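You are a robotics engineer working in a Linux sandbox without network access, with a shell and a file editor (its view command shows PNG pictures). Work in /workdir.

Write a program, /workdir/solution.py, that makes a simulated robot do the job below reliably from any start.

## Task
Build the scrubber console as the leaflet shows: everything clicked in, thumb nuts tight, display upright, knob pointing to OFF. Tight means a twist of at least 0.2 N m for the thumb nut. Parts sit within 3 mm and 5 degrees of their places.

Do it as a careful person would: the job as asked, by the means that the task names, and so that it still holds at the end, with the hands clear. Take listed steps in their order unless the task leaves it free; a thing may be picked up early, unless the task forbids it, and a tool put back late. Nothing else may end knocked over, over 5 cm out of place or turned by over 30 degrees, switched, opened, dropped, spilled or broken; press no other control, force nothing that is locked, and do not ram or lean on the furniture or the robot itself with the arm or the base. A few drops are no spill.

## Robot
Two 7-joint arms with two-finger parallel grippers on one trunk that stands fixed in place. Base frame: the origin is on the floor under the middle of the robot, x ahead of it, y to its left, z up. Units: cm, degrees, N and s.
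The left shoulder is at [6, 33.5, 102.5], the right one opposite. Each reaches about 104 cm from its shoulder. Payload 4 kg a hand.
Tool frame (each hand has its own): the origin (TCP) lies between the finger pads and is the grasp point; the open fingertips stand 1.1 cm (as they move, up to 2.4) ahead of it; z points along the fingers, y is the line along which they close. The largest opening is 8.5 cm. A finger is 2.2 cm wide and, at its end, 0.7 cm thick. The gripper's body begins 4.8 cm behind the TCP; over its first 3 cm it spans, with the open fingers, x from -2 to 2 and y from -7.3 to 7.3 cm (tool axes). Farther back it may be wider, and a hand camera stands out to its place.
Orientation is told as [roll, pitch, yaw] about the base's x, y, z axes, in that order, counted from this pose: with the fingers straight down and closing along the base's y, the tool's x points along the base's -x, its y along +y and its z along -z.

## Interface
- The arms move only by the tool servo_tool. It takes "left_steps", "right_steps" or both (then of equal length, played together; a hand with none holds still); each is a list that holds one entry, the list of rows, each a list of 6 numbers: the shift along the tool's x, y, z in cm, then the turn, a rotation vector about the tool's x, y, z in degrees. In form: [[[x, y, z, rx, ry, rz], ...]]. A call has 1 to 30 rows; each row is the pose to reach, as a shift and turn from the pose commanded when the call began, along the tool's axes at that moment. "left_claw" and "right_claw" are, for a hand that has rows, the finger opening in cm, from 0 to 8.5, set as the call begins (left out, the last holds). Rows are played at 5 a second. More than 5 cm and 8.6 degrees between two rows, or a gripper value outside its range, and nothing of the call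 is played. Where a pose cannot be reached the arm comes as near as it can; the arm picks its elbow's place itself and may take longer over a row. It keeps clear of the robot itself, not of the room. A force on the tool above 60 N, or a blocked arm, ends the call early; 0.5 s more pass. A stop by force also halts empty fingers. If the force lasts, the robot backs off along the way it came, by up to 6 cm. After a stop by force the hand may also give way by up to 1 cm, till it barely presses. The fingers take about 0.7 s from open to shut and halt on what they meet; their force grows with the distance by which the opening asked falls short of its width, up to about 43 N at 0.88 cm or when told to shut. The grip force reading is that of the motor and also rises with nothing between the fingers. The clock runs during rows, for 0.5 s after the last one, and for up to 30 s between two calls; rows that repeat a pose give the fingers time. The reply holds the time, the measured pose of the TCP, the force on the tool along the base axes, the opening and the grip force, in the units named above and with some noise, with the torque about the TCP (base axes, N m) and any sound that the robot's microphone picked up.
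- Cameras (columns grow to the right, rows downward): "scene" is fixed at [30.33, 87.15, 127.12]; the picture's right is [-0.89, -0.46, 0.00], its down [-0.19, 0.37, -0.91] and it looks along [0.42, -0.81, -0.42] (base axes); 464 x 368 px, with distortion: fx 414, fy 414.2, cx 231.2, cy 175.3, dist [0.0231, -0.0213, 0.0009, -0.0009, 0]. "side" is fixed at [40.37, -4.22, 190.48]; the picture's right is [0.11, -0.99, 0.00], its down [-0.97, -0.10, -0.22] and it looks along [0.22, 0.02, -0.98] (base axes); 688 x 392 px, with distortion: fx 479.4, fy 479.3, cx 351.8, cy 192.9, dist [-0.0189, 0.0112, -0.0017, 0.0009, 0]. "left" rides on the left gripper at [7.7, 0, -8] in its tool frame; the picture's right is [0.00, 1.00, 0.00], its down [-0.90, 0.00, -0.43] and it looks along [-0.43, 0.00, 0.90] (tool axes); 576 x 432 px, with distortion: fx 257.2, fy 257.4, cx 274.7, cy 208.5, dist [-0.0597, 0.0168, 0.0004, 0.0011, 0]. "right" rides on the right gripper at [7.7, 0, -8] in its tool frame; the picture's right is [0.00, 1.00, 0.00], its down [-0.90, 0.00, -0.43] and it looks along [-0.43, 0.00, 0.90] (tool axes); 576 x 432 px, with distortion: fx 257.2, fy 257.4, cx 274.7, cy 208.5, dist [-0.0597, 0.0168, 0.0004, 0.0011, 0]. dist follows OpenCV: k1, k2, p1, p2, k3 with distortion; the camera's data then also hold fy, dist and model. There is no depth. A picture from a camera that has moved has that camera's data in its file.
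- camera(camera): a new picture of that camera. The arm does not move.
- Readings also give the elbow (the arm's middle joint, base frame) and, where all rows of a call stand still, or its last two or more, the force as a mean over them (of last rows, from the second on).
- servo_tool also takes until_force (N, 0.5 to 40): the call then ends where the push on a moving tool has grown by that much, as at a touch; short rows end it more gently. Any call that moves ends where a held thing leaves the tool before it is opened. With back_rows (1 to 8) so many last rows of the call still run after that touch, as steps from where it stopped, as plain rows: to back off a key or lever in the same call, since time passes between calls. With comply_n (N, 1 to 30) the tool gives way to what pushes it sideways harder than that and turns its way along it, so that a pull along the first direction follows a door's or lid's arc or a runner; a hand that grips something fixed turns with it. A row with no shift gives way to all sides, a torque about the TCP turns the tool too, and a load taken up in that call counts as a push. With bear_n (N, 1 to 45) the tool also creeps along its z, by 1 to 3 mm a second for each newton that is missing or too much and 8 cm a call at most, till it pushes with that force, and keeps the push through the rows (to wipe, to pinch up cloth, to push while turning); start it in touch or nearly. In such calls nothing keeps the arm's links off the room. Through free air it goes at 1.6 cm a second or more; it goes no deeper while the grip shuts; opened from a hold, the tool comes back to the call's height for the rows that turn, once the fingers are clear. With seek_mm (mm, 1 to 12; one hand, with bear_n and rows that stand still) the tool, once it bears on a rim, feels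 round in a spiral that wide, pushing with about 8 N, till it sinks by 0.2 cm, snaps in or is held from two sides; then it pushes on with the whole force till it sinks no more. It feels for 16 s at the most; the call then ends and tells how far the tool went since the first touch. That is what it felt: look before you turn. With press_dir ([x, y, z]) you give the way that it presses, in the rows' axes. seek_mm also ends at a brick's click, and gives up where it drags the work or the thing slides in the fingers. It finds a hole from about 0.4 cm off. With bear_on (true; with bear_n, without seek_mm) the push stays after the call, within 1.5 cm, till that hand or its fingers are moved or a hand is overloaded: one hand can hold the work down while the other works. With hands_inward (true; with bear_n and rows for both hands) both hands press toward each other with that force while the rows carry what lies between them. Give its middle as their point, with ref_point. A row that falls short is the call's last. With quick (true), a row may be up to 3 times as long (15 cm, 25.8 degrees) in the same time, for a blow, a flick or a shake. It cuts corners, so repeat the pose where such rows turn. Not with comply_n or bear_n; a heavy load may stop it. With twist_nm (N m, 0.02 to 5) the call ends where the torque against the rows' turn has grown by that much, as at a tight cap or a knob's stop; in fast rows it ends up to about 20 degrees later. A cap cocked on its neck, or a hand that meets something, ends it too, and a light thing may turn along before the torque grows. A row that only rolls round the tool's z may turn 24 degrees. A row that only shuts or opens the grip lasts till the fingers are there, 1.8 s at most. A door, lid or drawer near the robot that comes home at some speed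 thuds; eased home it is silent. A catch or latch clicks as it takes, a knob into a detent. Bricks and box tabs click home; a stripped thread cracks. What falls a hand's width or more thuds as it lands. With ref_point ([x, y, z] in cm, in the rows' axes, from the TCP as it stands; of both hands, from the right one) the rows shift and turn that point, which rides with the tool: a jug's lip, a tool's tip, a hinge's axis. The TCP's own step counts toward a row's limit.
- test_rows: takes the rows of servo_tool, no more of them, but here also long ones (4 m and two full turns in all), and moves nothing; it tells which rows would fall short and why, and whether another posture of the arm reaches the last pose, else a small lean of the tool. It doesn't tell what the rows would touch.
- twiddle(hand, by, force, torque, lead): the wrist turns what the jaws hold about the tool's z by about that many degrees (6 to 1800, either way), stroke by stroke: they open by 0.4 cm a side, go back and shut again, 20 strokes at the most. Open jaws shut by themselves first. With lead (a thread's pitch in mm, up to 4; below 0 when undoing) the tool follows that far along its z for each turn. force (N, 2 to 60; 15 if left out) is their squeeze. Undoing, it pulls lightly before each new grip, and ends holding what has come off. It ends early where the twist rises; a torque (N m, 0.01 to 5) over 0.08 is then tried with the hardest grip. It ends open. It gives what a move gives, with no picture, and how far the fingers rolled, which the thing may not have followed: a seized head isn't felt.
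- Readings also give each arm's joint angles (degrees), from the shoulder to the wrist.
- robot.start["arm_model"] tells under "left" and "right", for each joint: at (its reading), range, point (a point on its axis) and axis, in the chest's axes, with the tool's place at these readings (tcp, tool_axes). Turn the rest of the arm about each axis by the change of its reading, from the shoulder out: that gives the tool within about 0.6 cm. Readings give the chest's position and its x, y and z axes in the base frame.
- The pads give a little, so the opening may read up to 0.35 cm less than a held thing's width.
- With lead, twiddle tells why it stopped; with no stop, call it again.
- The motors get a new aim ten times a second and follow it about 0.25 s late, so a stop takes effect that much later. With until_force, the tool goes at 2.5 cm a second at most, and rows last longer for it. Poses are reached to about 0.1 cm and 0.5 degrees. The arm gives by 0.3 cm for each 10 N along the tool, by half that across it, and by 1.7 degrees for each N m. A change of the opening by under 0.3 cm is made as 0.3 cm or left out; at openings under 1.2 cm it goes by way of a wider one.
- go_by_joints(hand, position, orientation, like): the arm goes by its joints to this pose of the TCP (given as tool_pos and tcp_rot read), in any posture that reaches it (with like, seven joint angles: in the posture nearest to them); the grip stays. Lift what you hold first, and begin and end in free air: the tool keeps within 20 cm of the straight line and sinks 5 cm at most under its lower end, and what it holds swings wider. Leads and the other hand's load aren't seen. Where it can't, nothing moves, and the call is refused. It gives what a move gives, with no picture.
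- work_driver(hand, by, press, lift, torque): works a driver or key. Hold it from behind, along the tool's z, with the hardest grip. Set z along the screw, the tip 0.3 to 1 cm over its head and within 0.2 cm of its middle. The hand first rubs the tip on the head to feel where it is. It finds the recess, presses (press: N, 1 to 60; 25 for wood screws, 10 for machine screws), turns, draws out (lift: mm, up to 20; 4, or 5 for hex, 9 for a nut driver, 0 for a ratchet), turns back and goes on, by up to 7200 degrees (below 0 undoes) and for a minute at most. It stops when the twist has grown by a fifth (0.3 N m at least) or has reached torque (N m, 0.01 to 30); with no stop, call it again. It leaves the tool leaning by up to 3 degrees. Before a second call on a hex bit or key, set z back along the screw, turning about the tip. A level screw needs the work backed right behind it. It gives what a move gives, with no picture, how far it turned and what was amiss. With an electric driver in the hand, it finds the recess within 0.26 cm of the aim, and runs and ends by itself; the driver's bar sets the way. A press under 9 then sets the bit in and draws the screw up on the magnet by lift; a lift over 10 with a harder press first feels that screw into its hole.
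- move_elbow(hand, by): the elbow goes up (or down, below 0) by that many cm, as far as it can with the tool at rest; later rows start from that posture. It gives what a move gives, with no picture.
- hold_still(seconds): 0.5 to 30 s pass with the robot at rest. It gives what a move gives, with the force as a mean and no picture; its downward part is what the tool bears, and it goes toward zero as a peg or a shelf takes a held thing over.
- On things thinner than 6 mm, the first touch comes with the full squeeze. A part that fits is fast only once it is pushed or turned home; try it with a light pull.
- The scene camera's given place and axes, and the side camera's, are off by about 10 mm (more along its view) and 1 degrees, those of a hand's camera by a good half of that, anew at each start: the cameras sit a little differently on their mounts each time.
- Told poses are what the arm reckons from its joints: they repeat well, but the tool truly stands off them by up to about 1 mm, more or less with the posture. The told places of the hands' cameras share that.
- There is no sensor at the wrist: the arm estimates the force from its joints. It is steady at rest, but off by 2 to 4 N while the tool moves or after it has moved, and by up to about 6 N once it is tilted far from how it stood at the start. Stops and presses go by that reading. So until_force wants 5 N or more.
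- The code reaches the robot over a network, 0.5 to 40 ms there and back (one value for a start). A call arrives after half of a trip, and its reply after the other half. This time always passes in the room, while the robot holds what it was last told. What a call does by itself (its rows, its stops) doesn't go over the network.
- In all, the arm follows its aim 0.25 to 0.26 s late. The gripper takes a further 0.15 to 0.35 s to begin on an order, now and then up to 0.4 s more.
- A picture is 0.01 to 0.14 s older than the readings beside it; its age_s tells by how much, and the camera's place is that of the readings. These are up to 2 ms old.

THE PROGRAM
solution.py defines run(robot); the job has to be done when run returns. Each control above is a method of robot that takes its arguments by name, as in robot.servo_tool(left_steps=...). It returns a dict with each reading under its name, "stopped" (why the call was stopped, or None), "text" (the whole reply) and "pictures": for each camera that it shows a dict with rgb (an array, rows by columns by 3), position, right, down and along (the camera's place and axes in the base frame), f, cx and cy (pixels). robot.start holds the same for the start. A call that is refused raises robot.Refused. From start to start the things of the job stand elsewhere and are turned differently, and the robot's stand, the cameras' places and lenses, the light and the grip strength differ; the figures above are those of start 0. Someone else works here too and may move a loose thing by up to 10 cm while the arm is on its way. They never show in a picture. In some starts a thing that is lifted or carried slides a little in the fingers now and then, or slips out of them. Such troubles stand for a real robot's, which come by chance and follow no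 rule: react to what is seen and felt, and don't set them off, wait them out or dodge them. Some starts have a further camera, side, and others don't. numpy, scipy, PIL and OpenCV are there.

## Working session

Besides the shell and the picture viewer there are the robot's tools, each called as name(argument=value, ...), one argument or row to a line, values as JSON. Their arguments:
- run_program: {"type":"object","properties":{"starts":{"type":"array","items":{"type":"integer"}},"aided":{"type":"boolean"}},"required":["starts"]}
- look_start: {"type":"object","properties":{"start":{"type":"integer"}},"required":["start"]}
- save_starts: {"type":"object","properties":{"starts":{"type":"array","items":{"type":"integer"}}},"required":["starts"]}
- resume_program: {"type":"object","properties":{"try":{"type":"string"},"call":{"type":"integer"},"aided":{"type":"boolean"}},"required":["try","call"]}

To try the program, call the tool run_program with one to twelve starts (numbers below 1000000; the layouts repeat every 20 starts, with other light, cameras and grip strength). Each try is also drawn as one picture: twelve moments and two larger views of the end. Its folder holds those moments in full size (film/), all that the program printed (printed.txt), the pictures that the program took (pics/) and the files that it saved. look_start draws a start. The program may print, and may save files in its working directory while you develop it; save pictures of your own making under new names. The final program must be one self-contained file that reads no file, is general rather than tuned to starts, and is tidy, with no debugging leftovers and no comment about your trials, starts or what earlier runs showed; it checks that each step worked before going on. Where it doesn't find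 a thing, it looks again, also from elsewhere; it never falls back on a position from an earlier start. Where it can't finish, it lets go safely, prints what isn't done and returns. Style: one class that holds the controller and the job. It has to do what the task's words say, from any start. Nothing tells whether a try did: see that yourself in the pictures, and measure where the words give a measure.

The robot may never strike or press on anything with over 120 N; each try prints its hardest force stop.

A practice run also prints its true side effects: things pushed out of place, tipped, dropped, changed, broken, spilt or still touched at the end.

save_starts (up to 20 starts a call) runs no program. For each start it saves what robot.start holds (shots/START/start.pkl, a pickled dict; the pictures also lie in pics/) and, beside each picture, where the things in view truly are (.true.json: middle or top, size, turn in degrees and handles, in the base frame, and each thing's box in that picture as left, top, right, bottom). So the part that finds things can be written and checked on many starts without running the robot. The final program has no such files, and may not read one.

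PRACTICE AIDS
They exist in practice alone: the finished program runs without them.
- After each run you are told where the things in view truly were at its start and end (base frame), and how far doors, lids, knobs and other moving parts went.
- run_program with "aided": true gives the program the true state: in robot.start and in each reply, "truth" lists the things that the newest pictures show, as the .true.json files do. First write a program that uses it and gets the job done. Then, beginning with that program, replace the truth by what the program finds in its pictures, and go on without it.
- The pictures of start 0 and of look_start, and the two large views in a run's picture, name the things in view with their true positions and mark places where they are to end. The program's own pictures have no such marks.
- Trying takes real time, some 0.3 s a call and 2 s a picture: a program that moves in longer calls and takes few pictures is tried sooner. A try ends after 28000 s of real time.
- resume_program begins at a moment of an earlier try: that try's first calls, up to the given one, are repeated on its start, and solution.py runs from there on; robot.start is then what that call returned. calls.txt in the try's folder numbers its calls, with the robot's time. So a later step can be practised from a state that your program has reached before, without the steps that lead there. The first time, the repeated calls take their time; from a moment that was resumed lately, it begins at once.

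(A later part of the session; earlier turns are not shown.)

```bash
cd /workdir && ls && wc -l src/*.py && cat mk.sh lg.sh && cat src/a_models.py
```

```text
base.py
cal0.pkl
calib.py
cals.pkl
cfg.json
dev.py
efit.py
ex1.py
ex2.py
ex3.py
ex4.py
ex5.py
exp.py
g1.py
lg.sh
meas.py
mk.sh
mont.py
ortho_all.py
pics
prof.py
runs
shots
solution.py
src
start0
t_cal.py
t_close.py
t_common.py
t_det.py
t_ov.py
t_p.py
v
  148 src/a_models.py
  401 src/b_vision.py
  410 src/c_job.py
   74 src/z_dev.py
 1033 total
#!/bin/sh
# dev build
cd /workdir; cat src/a_models.py src/b_vision.py src/c_job.py src/z_dev.py > solution.py; python -c "import ast;ast.parse(open('solution.py').read())"
[ -n "$1" ] && echo "{\"upto\": $1, \"state\": \"$2\"}" > cfg.json; cat cfg.json
#!/bin/sh
# compact log: lg.sh run [from-pattern]
sed -n "/${2:-=====}/,\$p" /workdir/runs/$1/log.txt | python -c "
import sys,re
for l in sys.stdin:
    l=l.rstrip()
    if l.startswith('      rel'): sys.stdout.write(' | '+re.sub(r' +',' ',l.strip())); continue
    l=re.sub(r'M\[[^]]*\] ','',l) if '$M'=='' else l
    l=re.sub(r\"[{}',]\",'',l); l=re.sub(r' +',' ',l)
    sys.stdout.write('\n'+l[:${W:-200}])
print()"
"""Builds the scrubber console in the order of its leaflet.

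Everything is found with the hand cameras, by fitting simple solid models to the pictures.
Units are cm, degrees and N. A pose is a 4 x 4 matrix. A part's own frame has its origin in the
middle of its foot and z up; on the finished console x runs to the reader's right and y away.
"""
from types import SimpleNamespace as Record

import cv2
import numpy as np
from scipy import fft
from scipy.ndimage import zoom as zoom_array
from scipy.optimize import least_squares
from scipy.spatial.transform import Rotation

# ---------------------------------------------------------------- the parts

BENCH_Z, BENCH_X, BENCH_Y = 74.0, (50.5, 100.0), 68.0
COLOURS = {
    'bench': (125, 160, 138), 'slate': (79, 86, 92), 'rim': (105, 116, 127), 'board': (68, 131, 84),
    'yellow': (232, 208, 70), 'brass': (218, 190, 86), 'red': (202, 74, 66), 'green': (68, 168, 94),
    'blue': (68, 112, 194), 'purple': (144, 97, 196), 'orange': (231, 154, 70),
    'white': (222, 225, 220), 'grey': (166, 175, 174), 'black': (64, 68, 66), 'dark': (30, 30, 24),
    'screen': (191, 213, 183), 'cream': (203, 208, 187), 'chrome': (180, 191, 184),
}


def disc(r, x=0.0, y=0.0):
    """A circle, as points with their outward normals."""
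    a = np.linspace(0, 2 * np.pi, 16 if r < 0.5 else 32, endpoint=False)
    normals = np.c_[np.cos(a), np.sin(a)]
    points = normals * r + (x, y)
    return Record(centre=np.array([x, y]), half=np.zeros(2), r=r, corners=points, points=points, normals=normals)


def oblong(w, h, x=0.0, y=0.0):
    """A rectangle, as its corners and as points along its sides with their outward normals."""
    half = np.array([w, h]) / 2
    points, normals = [], []
    for n in np.array([(1, 0), (0, 1), (-1, 0), (0, -1)]):
        along = np.array([-n[1], n[0]])
        span = abs(along @ half) - 0.22
        for t in np.linspace(-span, span, int(4 * span ** 0.7) + 3) if span > 0 else [0]:
            points.append(n * half + t * along + (x, y))
            normals.append(n)
    corners = half * [(1, 1), (-1, 1), (-1, -1), (1, -1)] + (x, y)
    corners = np.r_[corners, points] if max(w, h) > 6 else corners
    return Record(centre=np.array([x, y]), half=half, r=0.0, corners=corners,
                  points=np.array(points), normals=np.array(normals))


def block(outline, z0, z1, colour, taper=1.0, edges='top'):
    """A convex piece of a solid. Edges names the outlines that are sharp enough to measure by."""
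    def lift(points, z, scale):
        return np.c_[outline.centre + (points - outline.centre) * scale, np.full(len(points), z)]
    levels = [level for word, level in (('top', (z1, taper)), ('foot', (z0, 1.0))) if word in edges]
    return Record(foot=lift(outline.corners, z0, 1.0), top=lift(outline.corners, z1, taper), z0=z0, z1=z1,
                  outline=outline, colour=colour, points=[lift(outline.points, *level) for level in levels],
                  normals=[np.c_[outline.normals, np.zeros(len(outline.normals))] for _ in levels])


def decal(outline, z, colour, edges='top'):
    """A flat patch of colour on a solid's top."""
    return block(outline, z, z, colour, edges=edges)


def solid(colour, blocks, symmetry, **more):
    """Symmetry is the turn that leaves a part looking the same; it is 0 for a round part."""
    corners = np.vstack([np.r_[b.foot, b.top] for b in blocks])
    sharp = [(i, p, n) for i, b in enumerate(blocks) for p, n in zip(b.points, b.normals)]
    return Record(colour=colour, blocks=blocks, symmetry=symmetry, corners=corners,
                  size=np.ptp(corners, axis=0), radius=np.linalg.norm(corners[:, :2], axis=1).max(),
                  owner=np.concatenate([np.full(len(p), i) for i, p, _ in sharp]),
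                  points=np.vstack([p for _, p, _ in sharp]), normals=np.vstack([n for _, _, n in sharp]), **more)


RIM_Z, BOSS_Z, STUD_TOP, PLATE = 5.9, 1.9, 7.5, 0.6
STUDS = ((-11.3, 0.8), (11.3, 0.8))
SOCKETS = ((-5.4, 2.1), (-5.4, -2.1))
HOLDERS = {'yellow': (5.0, -3.1), 'red': (5.0, 0.0), 'green': (5.0, 3.1)}
LENS_HOLES = {'purple': (8.0, 5.4), 'orange': (-8.0, 5.4)}
BUTTON_HOLES = {'white': (4.6, -4.5), 'blue': (-4.6, -4.5), 'green': (-9.2, -4.5)}
WINDOW, SHAFT, COLLAR = (0.0, 5.0), (9.2, -4.5), (0.0, -0.8)


def make_solids():
    bosses = ((-3, 0), (4, 0), (-7.8, 4), (7.8, -4))
    housing = [block(oblong(26, 16), 0, RIM_Z, 'rim'), decal(oblong(25.2, 15.2), RIM_Z, 'slate')]
    housing += [decal(disc(0.6, *at), BOSS_Z, 'rim') for at in bosses]

    board = [block(oblong(17.6, 10), 0, PLATE, 'board')]
    board += [decal(disc(0.37, *at), PLATE, 'dark') for at in ((7.8, 3.2), (-7.8, -4))]
    for at in SOCKETS:
        board += [block(oblong(3.5, 3.5, *at), PLATE, 1.2, 'cream'), decal(oblong(2.9, 2.9, *at), 1.2, 'board', '')]
    for colour, at in HOLDERS.items():
        board += [block(oblong(2.9, 2.2, *at), PLATE, 1.2, colour), decal(oblong(2.3, 1.6, *at), 1.2, 'board', '')]
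    board += [block(oblong(3.42, 5), PLATE, 2.5, 'black', edges='')]
    board += [decal(oblong(0.22, 5, 0.534 * i), 2.5, 'white') for i in range(-3, 4)]

    fascia = [block(oblong(26, 16), 0, PLATE, 'slate'), decal(oblong(8.9, 2.7, *WINDOW), PLATE, 'bench', '')]
    for holes, r in ((LENS_HOLES, 1.31), (BUTTON_HOLES, 1.71)):
        for colour, at in holes.items():
            fascia += [decal(disc(r, *at), PLATE, colour), decal(disc(r - 0.25, *at), PLATE, 'slate')]
    fascia += [block(disc(0.9, *SHAFT), PLATE, 0.78, 'grey'), block(disc(2.1, *COLLAR), PLATE, 1.7, 'yellow'),
               decal(disc(1.13, *COLLAR), 1.7, 'dark')]

    solids = {
        'housing': solid('slate', housing, 360),
        'board': solid('board', board, 360),
        'fascia': solid('slate', fascia, 360),
        'relay': solid('black', [block(oblong(2.8, 2.8), 0, 2.6, 'black', edges='top foot'),
                                 decal(oblong(2.0, 0.4), 2.6, 'grey', '')], 180),
        'nut': solid('brass', [block(disc(0.75), 0, 0.4, 'brass', edges=''),
                               block(disc(1.32), 0.4, 1.5, 'brass', edges='top foot'),
                               decal(disc(0.34), 1.5, 'dark')], 0),
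        'display': solid('screen', [block(oblong(8.8, 2.6), 0, 1.2, 'black', edges='foot'),
                                    block(oblong(9.6, 3.4), 1.2, 2.0, 'black'),
                                    decal(oblong(8.46, 2.46), 2.0, 'screen'),
                                    decal(oblong(4.84, 0.5, -1.37, -0.66), 2.0, 'black')], 360),
        'knob': solid('grey', [block(disc(1.4), 0, 1.85, 'grey'),
                               decal(oblong(0.26, 1.0, 0, 0.75), 1.85, 'red')], 360),
        'stop button': solid('red', [block(disc(1.1), 0, 2.0, 'black', edges='foot'),
                                     block(disc(1.45), 2.0, 2.5, 'black', edges=''),
                                     block(disc(1.9), 2.5, 3.6, 'red', edges='foot'),
                                     block(disc(1.9), 3.6, 4.05, 'red', taper=0.84, edges='foot')], 0),
    }
    for colour in HOLDERS:
        solids[colour + ' fuse'] = solid(colour, [block(oblong(2.2, 1.5), 0, 2.5, colour, edges='top foot'),
                                                  decal(oblong(1.44, 0.94), 2.5, 'white'),
                                                  decal(oblong(0.8, 0.5), 2.5, 'grey', '')], 180)
    for colour in LENS_HOLES:
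        solids[colour + ' lens'] = solid(colour, [block(disc(0.8), 0, 1.2, 'black', edges='foot'),
                                                  block(disc(1.05), 1.2, 1.55, 'chrome', edges=''),
                                                  block(disc(1.05), 1.55, 2.05, colour, edges='foot'),
                                                  block(disc(1.05), 2.05, 2.65, colour, taper=0.5, edges='foot')], 0)
    for colour in BUTTON_HOLES:
        solids[colour + ' button'] = solid(colour, [block(disc(1.1), 0, 1.2, 'black', edges='foot'),
                                                    block(disc(1.42), 1.2, 2.05, 'chrome'),
                                                    block(disc(1.15), 2.05, 2.45, colour)], 0)
    return solids


SOLIDS = make_solids()

JIG = solid('slate', [block(oblong(31, 20), 0, 2.6, 'slate'), block(oblong(26, 16), 0, RIM_Z, 'slate')], 360)
WALLS = [block(oblong(*size), 0, RIM_Z, 'rim') for side in (-1, 1)
         for size in ((26, 0.4, 0, 7.8 * side), (0.4, 16, 12.8 * side, 0), (2, 2, 11.3 * side, 0.8))]
WALLS += [block(disc(0.3, *at), 0, STUD_TOP, 'chrome') for at in STUDS] + [block(oblong(26, 16), 0, BOSS_Z, 'rim')]
```

```bash
cd /workdir && cat src/c_job.py
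```

```text
# ---------------------------------------------------------------- the job

def task(kind, carrier, at, z, entry, width, low, ahead=0.4, headings=range(-90, 91, 10)):
    """One part to fit.

    Its seat is at (at, z) on the carrier, and its guide begins entry above that. It is gripped where
    it has this width, from one of the headings, with the pads' corner low over its foot and ahead behind its middle.
    """
    return Record(kind=kind, carrier=carrier, seat=pose((*at, z)), entry=entry, shape=SOLIDS[kind],
                  grip=Record(width=width, low=low, ahead=ahead, headings=headings), done=False, frame=None)


def leaflet():
    square = (-90, 0, 90)
    tasks = [task('board', 'housing', (0, 0), BOSS_Z, 1.2, 3.42, 1.0, 0.7, [0])]
    tasks += [task('relay', 'board', at, PLATE, 0.7, 2.8, 1.05, 0.6, square) for at in SOCKETS]
    tasks += [task(colour + ' fuse', 'board', at, PLATE, 0.7, 2.2, 1.05, 0.6, [0]) for colour, at in HOLDERS.items()]
    tasks += [task('fascia', 'housing', (0, 0), RIM_Z, 1.6, 4.2, 0.8)]
    tasks += [task('nut', 'fascia', at, PLATE, 1.0, 2.7, 0.4) for at in STUDS]
    tasks += [task(colour + ' lens', 'fascia', at, -0.6, 1.2, 2.1, 1.35) for colour, at in LENS_HOLES.items()]
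    tasks += [task('display', 'fascia', WINDOW, -0.6, 1.2, 3.4, 1.0, 0.4, (-90, 90))]
    tasks += [task(colour + ' button', 'fascia', at, -0.6, 1.2, 2.9, 1.35) for colour, at in BUTTON_HOLES.items()]
    tasks += [task('knob', 'fascia', SHAFT, 0.78, 1.22, 3.0, 0.4)]
    tasks += [task('stop button', 'fascia', COLLAR, -0.3, 2.0, 3.8, 2.5)]
    return tasks


SIDES = {'left': 1, 'right': -1}
OPEN, SPARE = 8.5, 1.0
LOOK_TILT, CARRY_Z = 25.5, 84.5
REACH = ARM_LENGTH - 1.0
UP = np.array([0, 0, 1.0])


class Setback(Exception):
    """A step that went wrong."""


class ConsoleBuilder:
    def __init__(self, robot):
        self.robot, self.reading = robot, robot.start
        chest, axes = (np.array(robot.start[key]) for key in ('chest position', 'chest axes'))
        self.shoulder = {hand: chest + robot.start['arm_model'][hand]['point'][1] @ axes for hand in SIDES}
        self.mount = {hand: np.eye(4) for hand in SIDES}
        self.aim = {hand: self.tool(hand) for hand in SIDES}
        self.housing = {}
        self.tasks = leaflet()
        self.loose = []
        self.busy = None

    # ------------------------------------------------------------ moving

    def tool(self, hand):
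        frame = pose(self.reading[hand + '_tool_pos'])
        frame[:3, :3] = Rotation.from_euler('xyz', self.reading[hand + '_tcp_rot'], degrees=True).as_matrix()
        return frame @ np.diag([-1.0, 1, -1, 1])

    def width(self, hand):
        return self.reading[hand + '_width']

    def play(self, hand, path, opening=None, **options):
        """Takes the tool through the poses of a path; tells whether it got to the end without a stop."""
        if opening is not None:
            options[hand + '_claw'] = float(opening)
        while path:
            steps = [inverse(self.aim[hand]) @ frame for frame in path[:30]]
            turns = [np.linalg.norm(turn_of(step)) for step in steps]
            count = next((i for i, turn in enumerate(turns) if turn > 160), len(steps))
            rows = [np.r_[step[:3, 3], turn_of(step)].tolist() for step in steps[:count]]
            self.reading = self.robot.servo_tool(**{hand + '_steps': [rows]}, **options)
            if self.reading['stopped']:
                self.aim[hand] = self.tool(hand)
                return False
            self.aim[hand] = self.tool(hand) if 'bear_n' in options else path[count - 1]
            path = path[count:]
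        return True

    def move(self, hand, *goals, step=4.5, turn=7.5, wait=0, rest=1, **options):
        """Moves along straight lines through the goals, with rows at rest before and after."""
        path = [self.aim[hand]]
        for goal in goals:
            start = path[-1]
            change = inverse(start) @ goal
            shift, swing = change[:3, 3], turn_of(change)
            count = int(max(np.linalg.norm(shift) / step, np.linalg.norm(swing) / turn)) + 1
            path += [start @ pose(shift * share, swing * share) for share in np.arange(1, count + 1) / count]
        return self.play(hand, path[:1] * wait + path[1:] + path[-1:] * rest, **options)

    def set_fingers(self, hand, opening):
        self.play(hand, [self.aim[hand]], opening)

    def slack(self, hand, tool):
        """How much further the arm could stretch than this pose asks."""
        return REACH - np.linalg.norm(carry(tool, (0, 0, -WRIST_BACK)) - self.shoulder[hand])

    def within_reach(self, hand, tool):
        """The pose, drawn back towards the shoulder if it is too far out."""
        back = (self.shoulder[hand] - tool[:3, 3]) * (1, 1, 0)
        return shifted(tool, back / np.linalg.norm(back) * max(0, -1.1 * self.slack(hand, tool)))

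    def travel(self, hand, goal, hang=3.0, **options):
        """Goes up, across and down to a pose; hang is how far the fingers or their load reach below the TCP."""
        if self.busy not in (None, hand):
            self.park(self.busy)
        self.busy = hand
        here = self.aim[hand]
        ways = [self.within_reach(hand, shifted(end, UP * (CARRY_Z + hang - end[2, 3]))) if end[2, 3] < CARRY_Z + hang
                else end for end in (here, goal)]
        if not self.move(hand, *ways, goal, rest=2, **options):
            raise Setback(f'the {hand} hand was stopped on its way: {self.reading["stopped"]}')
        self.settle(hand)

    def settle(self, hand):
        """In free air, mends the reckoning of the commanded pose; the joints' friction hides small errors."""
        error = inverse(self.aim[hand]) @ self.tool(hand)
        share = 0.3 if np.linalg.norm(error[:3, 3]) < 0.15 else 1.0
        self.aim[hand] = self.aim[hand] @ pose(share * error[:3, 3], share * turn_of(error))

    def park(self, hand):
        self.busy = None
        self.travel(hand, shifted(attitude(0, LOOK_TILT), (50, 45 * SIDES[hand], 100)))
        self.busy = None

    def turn_hands_out(self):
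        """Turns both hands so that their cameras face away from the robot."""
        for hand, side in SIDES.items():
            place = pose((50, 40 * side, 102))
            self.move(hand, *[place @ attitude(180 + turn * side, 0) for turn in (0, 90, 180)])

    # ------------------------------------------------------------ looking

    def look(self, hand):
        view = make_view(self.robot.camera(camera=hand)['pictures'][hand], self.mount[hand])
        view.hidden = gripper_mask(view, self.width(hand), 3 if hand in self.housing else 16)
        return view

    def look_from(self, hand, x, y, z, heading=0, tilt=LOOK_TILT):
        """A view with the camera at a place; y and the heading are mirrored for the right hand."""
        side = SIDES[hand]
        tool = attitude(heading * side, tilt) @ pose(-CAMERA_ON_TOOL[:3, 3])
        self.travel(hand, self.within_reach(hand, shifted(tool, (x, y * side, z))), opening=OPEN)
        return self.look(hand)

    def find_bearings(self, hand):
        """Finds the housing and, from it, how this hand's camera truly sits."""
        views, sightings = [], []
        for place in ((73, 0, 100, 10), (76, 3, 96, -70), (66, 3, 104, -20, 45), (78, 6, 99, -25, 12),
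                      (72, 8, 108, 0), (74, -4, 104, -40, 35), (68, 0, 110, 20, 30)):
            view = self.look_from(hand, *place)
            sighting = find_housing(view)
            if sighting is not None:
                views.append(view)
                sightings.append(sighting)
            if len(views) >= 4:
                mount, housing, share = calibrate(views, sightings)
                if share > 0.8:
                    self.mount[hand], self.housing[hand] = mount, housing
                    return
        raise Setback('the housing is not found')

    def wanted(self):
        return [t.kind for t in self.tasks if not t.done]

    def notice(self, hand, view):
        """Notes the loose parts in a view in place of what was known of them, and returns them."""
        hide(view, JIG, self.housing[hand])
        found = spot(view, self.wanted())
        self.loose = found + [part for part in self.loose
                              if not any(overlap(part, new) for new in found) and not vacant(view, part)]
        return found

    def forget(self, part):
        self.loose = [other for other in self.loose if other is not part]

    def survey(self, hand):
        for place in ((56, 12, 104), (56, 36, 104), (76, 38, 104)):
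            self.notice(hand, self.look_from(hand, *place))

    # ------------------------------------------------------------ planning

    def carrier_frame(self, hand, kind):
        if kind == 'housing':
            return self.housing[hand]
        return self.housing[hand] @ next(t.frame for t in self.tasks if t.kind == kind)

    def obstacles(self, hand, but=None):
        housing = self.housing[hand]
        things = [(housing, WALLS), (housing, JIG.blocks[:1])]
        things += [(housing @ t.frame, t.shape.blocks) for t in self.tasks if t.done]
        things += [(part.frame, SOLIDS[part.kind].blocks) for part in self.loose if part is not but]
        return [(frame, [b for b in blocks if b.z1 > b.z0]) for frame, blocks in things]

    def room(self, tool, points, obstacles):
        """The gaps between the gripper's points and the obstacles near it."""
        points = carry(tool, points)
        return np.array([gap for frame, blocks in obstacles
                         if np.linalg.norm(frame[:2, 3] - tool[:2, 3]) < 12 + blocks[0].outline.half.max()
                         for gap in gaps(points, frame, blocks)] + [9])

    def cost(self, hand, tool, points, obstacles):
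        """How poor a pose of the tool is to work in; it is infinite out of reach."""
        slack = min(self.slack(hand, shifted(tool, UP * z)) for z in (0, 4))
        if slack < 0:
            return np.inf
        outward = tool[:2, 3] - self.shoulder[hand][:2]
        aside = wrap(yaw_of(tool) - np.degrees(np.arctan2(outward[1], outward[0])))
        room = self.room(tool, points, obstacles)
        crowding = np.sum(20 * np.maximum(0.15 - room, 0) + 3 * np.maximum(0.9 - room, 0))
        return crowding + 0.5 * max(0, 1.5 - slack) + (aside / 80) ** 2

    def plan_fitting(self, hand, task, hold):
        """The best way for a part that is held like this to come to its seat: its cost and its pose on the seat."""
        seat = self.carrier_frame(hand, task.carrier) @ task.seat
        if task.kind == 'display':
            ways = [(0.1 * lean, pose((0, 0, 0.9), (lean, 0, 0)) @ pose((0, 0, -0.5))) for lean in range(11)]
        elif task.shape.symmetry:
            ways = [(0, np.eye(4))]
        else:
            ways = [(0, pose(turn=(0, 0, heading - yaw_of(seat @ inverse(hold))))) for heading in range(-80, 81, 10)]
        points, obstacles = gripper_points(task.grip.width + SPARE), self.obstacles(hand)
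        return min(((extra + self.cost(hand, seat @ way @ inverse(hold), points, obstacles), way) for extra, way in ways),
                   key=lambda option: option[0])

    def plan_grasp(self, task, part):
        """The hand for a part, and its pose in the part's frame."""
        points, options = gripper_points(task.grip.width + SPARE), []
        for hand in SIDES:
            obstacles = self.obstacles(hand, but=part)
            for tilt in range(12, 41, 4):
                fitting = None
                for heading in task.grip.headings:
                    grasp = grip_pose(task.grip, heading, tilt)
                    if fitting is None or task.shape.symmetry:
                        fitting = self.plan_fitting(hand, task, inverse(grasp))[0]
                    if fitting < np.inf:
                        cost = fitting + self.cost(hand, part.frame @ grasp, points, obstacles)
                        options.append((cost + ((tilt - 18) / 16) ** 2 + 0.2 * (hand != self.busy), hand, grasp))
        cost, hand, grasp = min(options, key=lambda option: option[0], default=(np.inf, None, None))
        if cost == np.inf:
            raise Setback(f'the {task.kind} is out of reach')
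        return hand, grasp

    # ------------------------------------------------------------ taking a part

    def locate(self, kind):
        for hand in [None, *SIDES]:
            if hand:
                self.survey(hand)
            parts = [part for part in self.loose if part.kind == kind]
            if parts:
                return max(parts, key=lambda part: part.fit * part.clear * part.seen)
        raise Setback(f'the {kind} is not found')

    def square_up(self, hand, part):
        """Turns a part's frame, as far as the part looks the same, towards the way it will sit."""
        off = wrap(yaw_of(part.frame) - yaw_of(self.housing[hand]))
        keep = wrap(off, part.symmetry) if part.symmetry else 0
        part.frame = part.frame @ pose(turn=(0, 0, keep - off))

    def approach(self, task):
        """Brings a hand over a part of the task's kind and measures the part from there."""
        part = self.locate(task.kind)
        for _ in range(6):
            part.symmetry = task.shape.symmetry
            self.square_up('left', part)
            hand, grasp = self.plan_grasp(task, part)
            self.travel(hand, self.within_reach(hand, shifted(part.frame @ grasp, UP * 5.5)), opening=OPEN)
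            view = self.look(hand)
            self.forget(part)
            seen = [p for p in self.notice(hand, view) if p.kind == task.kind]
            if not seen:
                part = self.locate(task.kind)
                continue
            before, part = part, min(seen, key=lambda p: np.linalg.norm(p.frame[:2, 3] - part.frame[:2, 3]))
            part.symmetry = task.shape.symmetry
            self.square_up(hand, part)
            spread = (0.3, 0.3, 0.01, 0.01, 0.01, 8 if task.shape.symmetry else 0.01)
            part.frame, share = refine(view, task.shape, part.frame, spread, (5, 3, 2, 1.5) if task.shape.radius > 4 else (3, 2, 1.5))
            change = inverse(before.frame) @ part.frame
            if np.linalg.norm(change[:2, 3]) < 1.0 and abs(yaw_of(change)) < 15 and self.slack(hand, part.frame @ grasp) > -0.5:
                return hand, part, grasp
        raise Setback(f'the {task.kind} is not where it was seen')

    def take(self, task):
        """Grips a part. Returns the hand and the part's pose in the tool's frame."""
        hand, part, grasp = self.approach(task)
        goal, task.part = part.frame @ grasp, part
        self.move(hand, shifted(goal, UP * (task.shape.size[2] - task.grip.low + 1.0)), opening=task.grip.width + SPARE, rest=3)
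        if not self.move(hand, goal, step=0.4, until_force=8):
            raise Setback(f'the fingers met something at the {task.kind}')
        self.set_fingers(hand, 0)
        if abs(self.width(hand) - task.grip.width + 0.15) > 0.3:
            raise Setback(f'the {task.kind} is not gripped well')
        return hand, inverse(self.tool(hand)) @ part.frame

    # ------------------------------------------------------------ fitting a part

    def sight(self, hand, task, hold):
        """From one picture: the held part's pose in the tool's frame and the pose of its seat."""
        view, tool = self.look(hand), self.tool(hand)
        frame, share = refine(view, task.shape, tool @ hold, (0.2, 0.2, 0.03, 0.5, 0.5, 1 if task.shape.symmetry else 0.01))
        hide(view, task.shape, frame)
        for t in self.tasks:
            if t.done and t.carrier == task.carrier:
                hide(view, t.shape, self.housing[hand] @ t.frame)
        carrier, seen = refine(view, SOLIDS[task.carrier], self.carrier_frame(hand, task.carrier), (0.1, 0.1, 0.03, 0.03, 0.03, 0.3))
        return inverse(tool) @ frame, carrier @ task.seat, share, seen

    def line_up(self, hand, task, hold):
        """Brings the held part just over its seat. Returns the hold and the tool's pose for the seat."""
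        way = self.plan_fitting(hand, task, hold)[1]
        goal = self.carrier_frame(hand, task.carrier) @ task.seat @ way @ inverse(hold)
        hang = self.tool(hand)[2, 3] - BENCH_Z
        self.move(hand, shifted(self.aim[hand], UP * 1.5), step=0.5, rest=0)
        self.travel(hand, shifted(goal, UP * (task.entry + 1.5)), hang)
        for _ in range(2):
            hold, seat, share, seen = self.sight(hand, task, hold)
            goal = seat @ way @ inverse(hold)
            self.move(hand, shifted(goal, UP * (task.entry + 0.4)), step=0.5, rest=2)
        return hold, goal

    def push(self, hand):
        return self.reading[hand + '_ft_force'][2]

    def snapped(self):
        return 'snap' in self.reading['text'] or 'click' in self.reading['text']

    def press(self, hand, goal, most):
        """Presses straight down, step by step, till a snap is heard; tells whether it was.

        The stretched arm bends under the load, so it is driven a little inwards and turned against that.
        """
        back = (self.shoulder[hand] - goal[:3, 3]) * (1, 1, 0)
        back /= np.linalg.norm(back)
        heard = self.snapped()
        for _ in range(10):
            more = min(7, most + 1 - self.push(hand))
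            if heard or more < 2:
                break
            turn = turn_of(goal @ inverse(self.tool(hand))) + 0.09 * more * np.cross(back, UP)
            aim = pose(turn=turn) @ self.aim[hand]
            aim[:3, 3] = self.aim[hand][:3, 3] + 0.08 * more * (0.24 * back - UP)
            going = self.move(hand, aim, step=0.2, rest=1)
            heard = self.snapped()
            if not going:
                break
        return heard

    def ease_off(self, hand, goal):
        """Takes the load off without moving the tool."""
        self.move(hand, shifted(goal, UP * (self.tool(hand)[2, 3] - goal[2, 3])), step=0.6)

    def fit(self, task):
        for _ in range(5):
            try:
                hand, hold = self.take(task)
                hold, goal = self.line_up(hand, task, hold)
                return self.insert(hand, task, hold, goal)
            except Setback as e:
                print(e)
                self.set_fingers(self.busy, task.grip.width + SPARE)

    def insert(self, hand, task, hold, goal):
        if task.kind == 'nut':
            return self.screw_on(hand, task, hold, goal)
        self.move(hand, shifted(goal, -0.4 * UP), step=0.15, until_force=6, rest=0)
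        heard = self.press(hand, goal, 8 if task.carrier == 'housing' else 32)
        self.ease_off(hand, goal)
        self.finish(hand, task, goal @ hold)

    def finish(self, hand, task, frame):
        seat = self.carrier_frame(hand, task.carrier) @ task.seat
        task.frame = inverse(self.housing[hand]) @ seat
        task.done = True
        self.forget(task.part)
        self.set_fingers(hand, task.grip.width + SPARE)
        self.move(hand, shifted(self.aim[hand], UP * 4), step=1)

    def screw_on(self, hand, task, hold, goal):
        self.move(hand, shifted(goal, 0.3 * UP), step=0.1, until_force=5, rest=0)
        self.press(hand, goal, 5)
        axis = pose((goal @ hold)[:3, 3])
        def turned(tool, angle):
            return axis @ pose(turn=(0, 0, angle)) @ inverse(axis) @ tool
        def sweep(a, b, n):
            return [turned(self.aim[hand], t) for t in np.linspace(0, b - a, n + 1)[1:]]
        here = yaw_of(self.aim[hand])
        ok = [h for h in range(-90, 91, 5) if self.slack(hand, turned(self.aim[hand], h - here)) > 0]
        print('range', here, min(ok), max(ok))
        for i in range(14):
            path = sweep(yaw_of(self.aim[hand]), min(ok), int((yaw_of(self.aim[hand]) - min(ok)) / 7.5) + 1)
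            going = self.play(hand, path + path[-1:], twist_nm=0.45)
            if not going:
                break
            self.aim[hand] = self.aim[hand]
            self.move(hand, shifted(self.aim[hand], UP * (self.tool(hand)[2, 3] - self.aim[hand][2, 3])), opening=3.5, rest=3)
            path = sweep(yaw_of(self.aim[hand]), max(ok), int((max(ok) - yaw_of(self.aim[hand])) / 7.5) + 1)
            self.play(hand, path + path[-1:])
            self.set_fingers(hand, 2.5)
        self.finish(hand, task, goal @ hold)

    def prepare(self):
        self.turn_hands_out()
        for hand in SIDES:
            self.find_bearings(hand)
            self.survey(hand)
```

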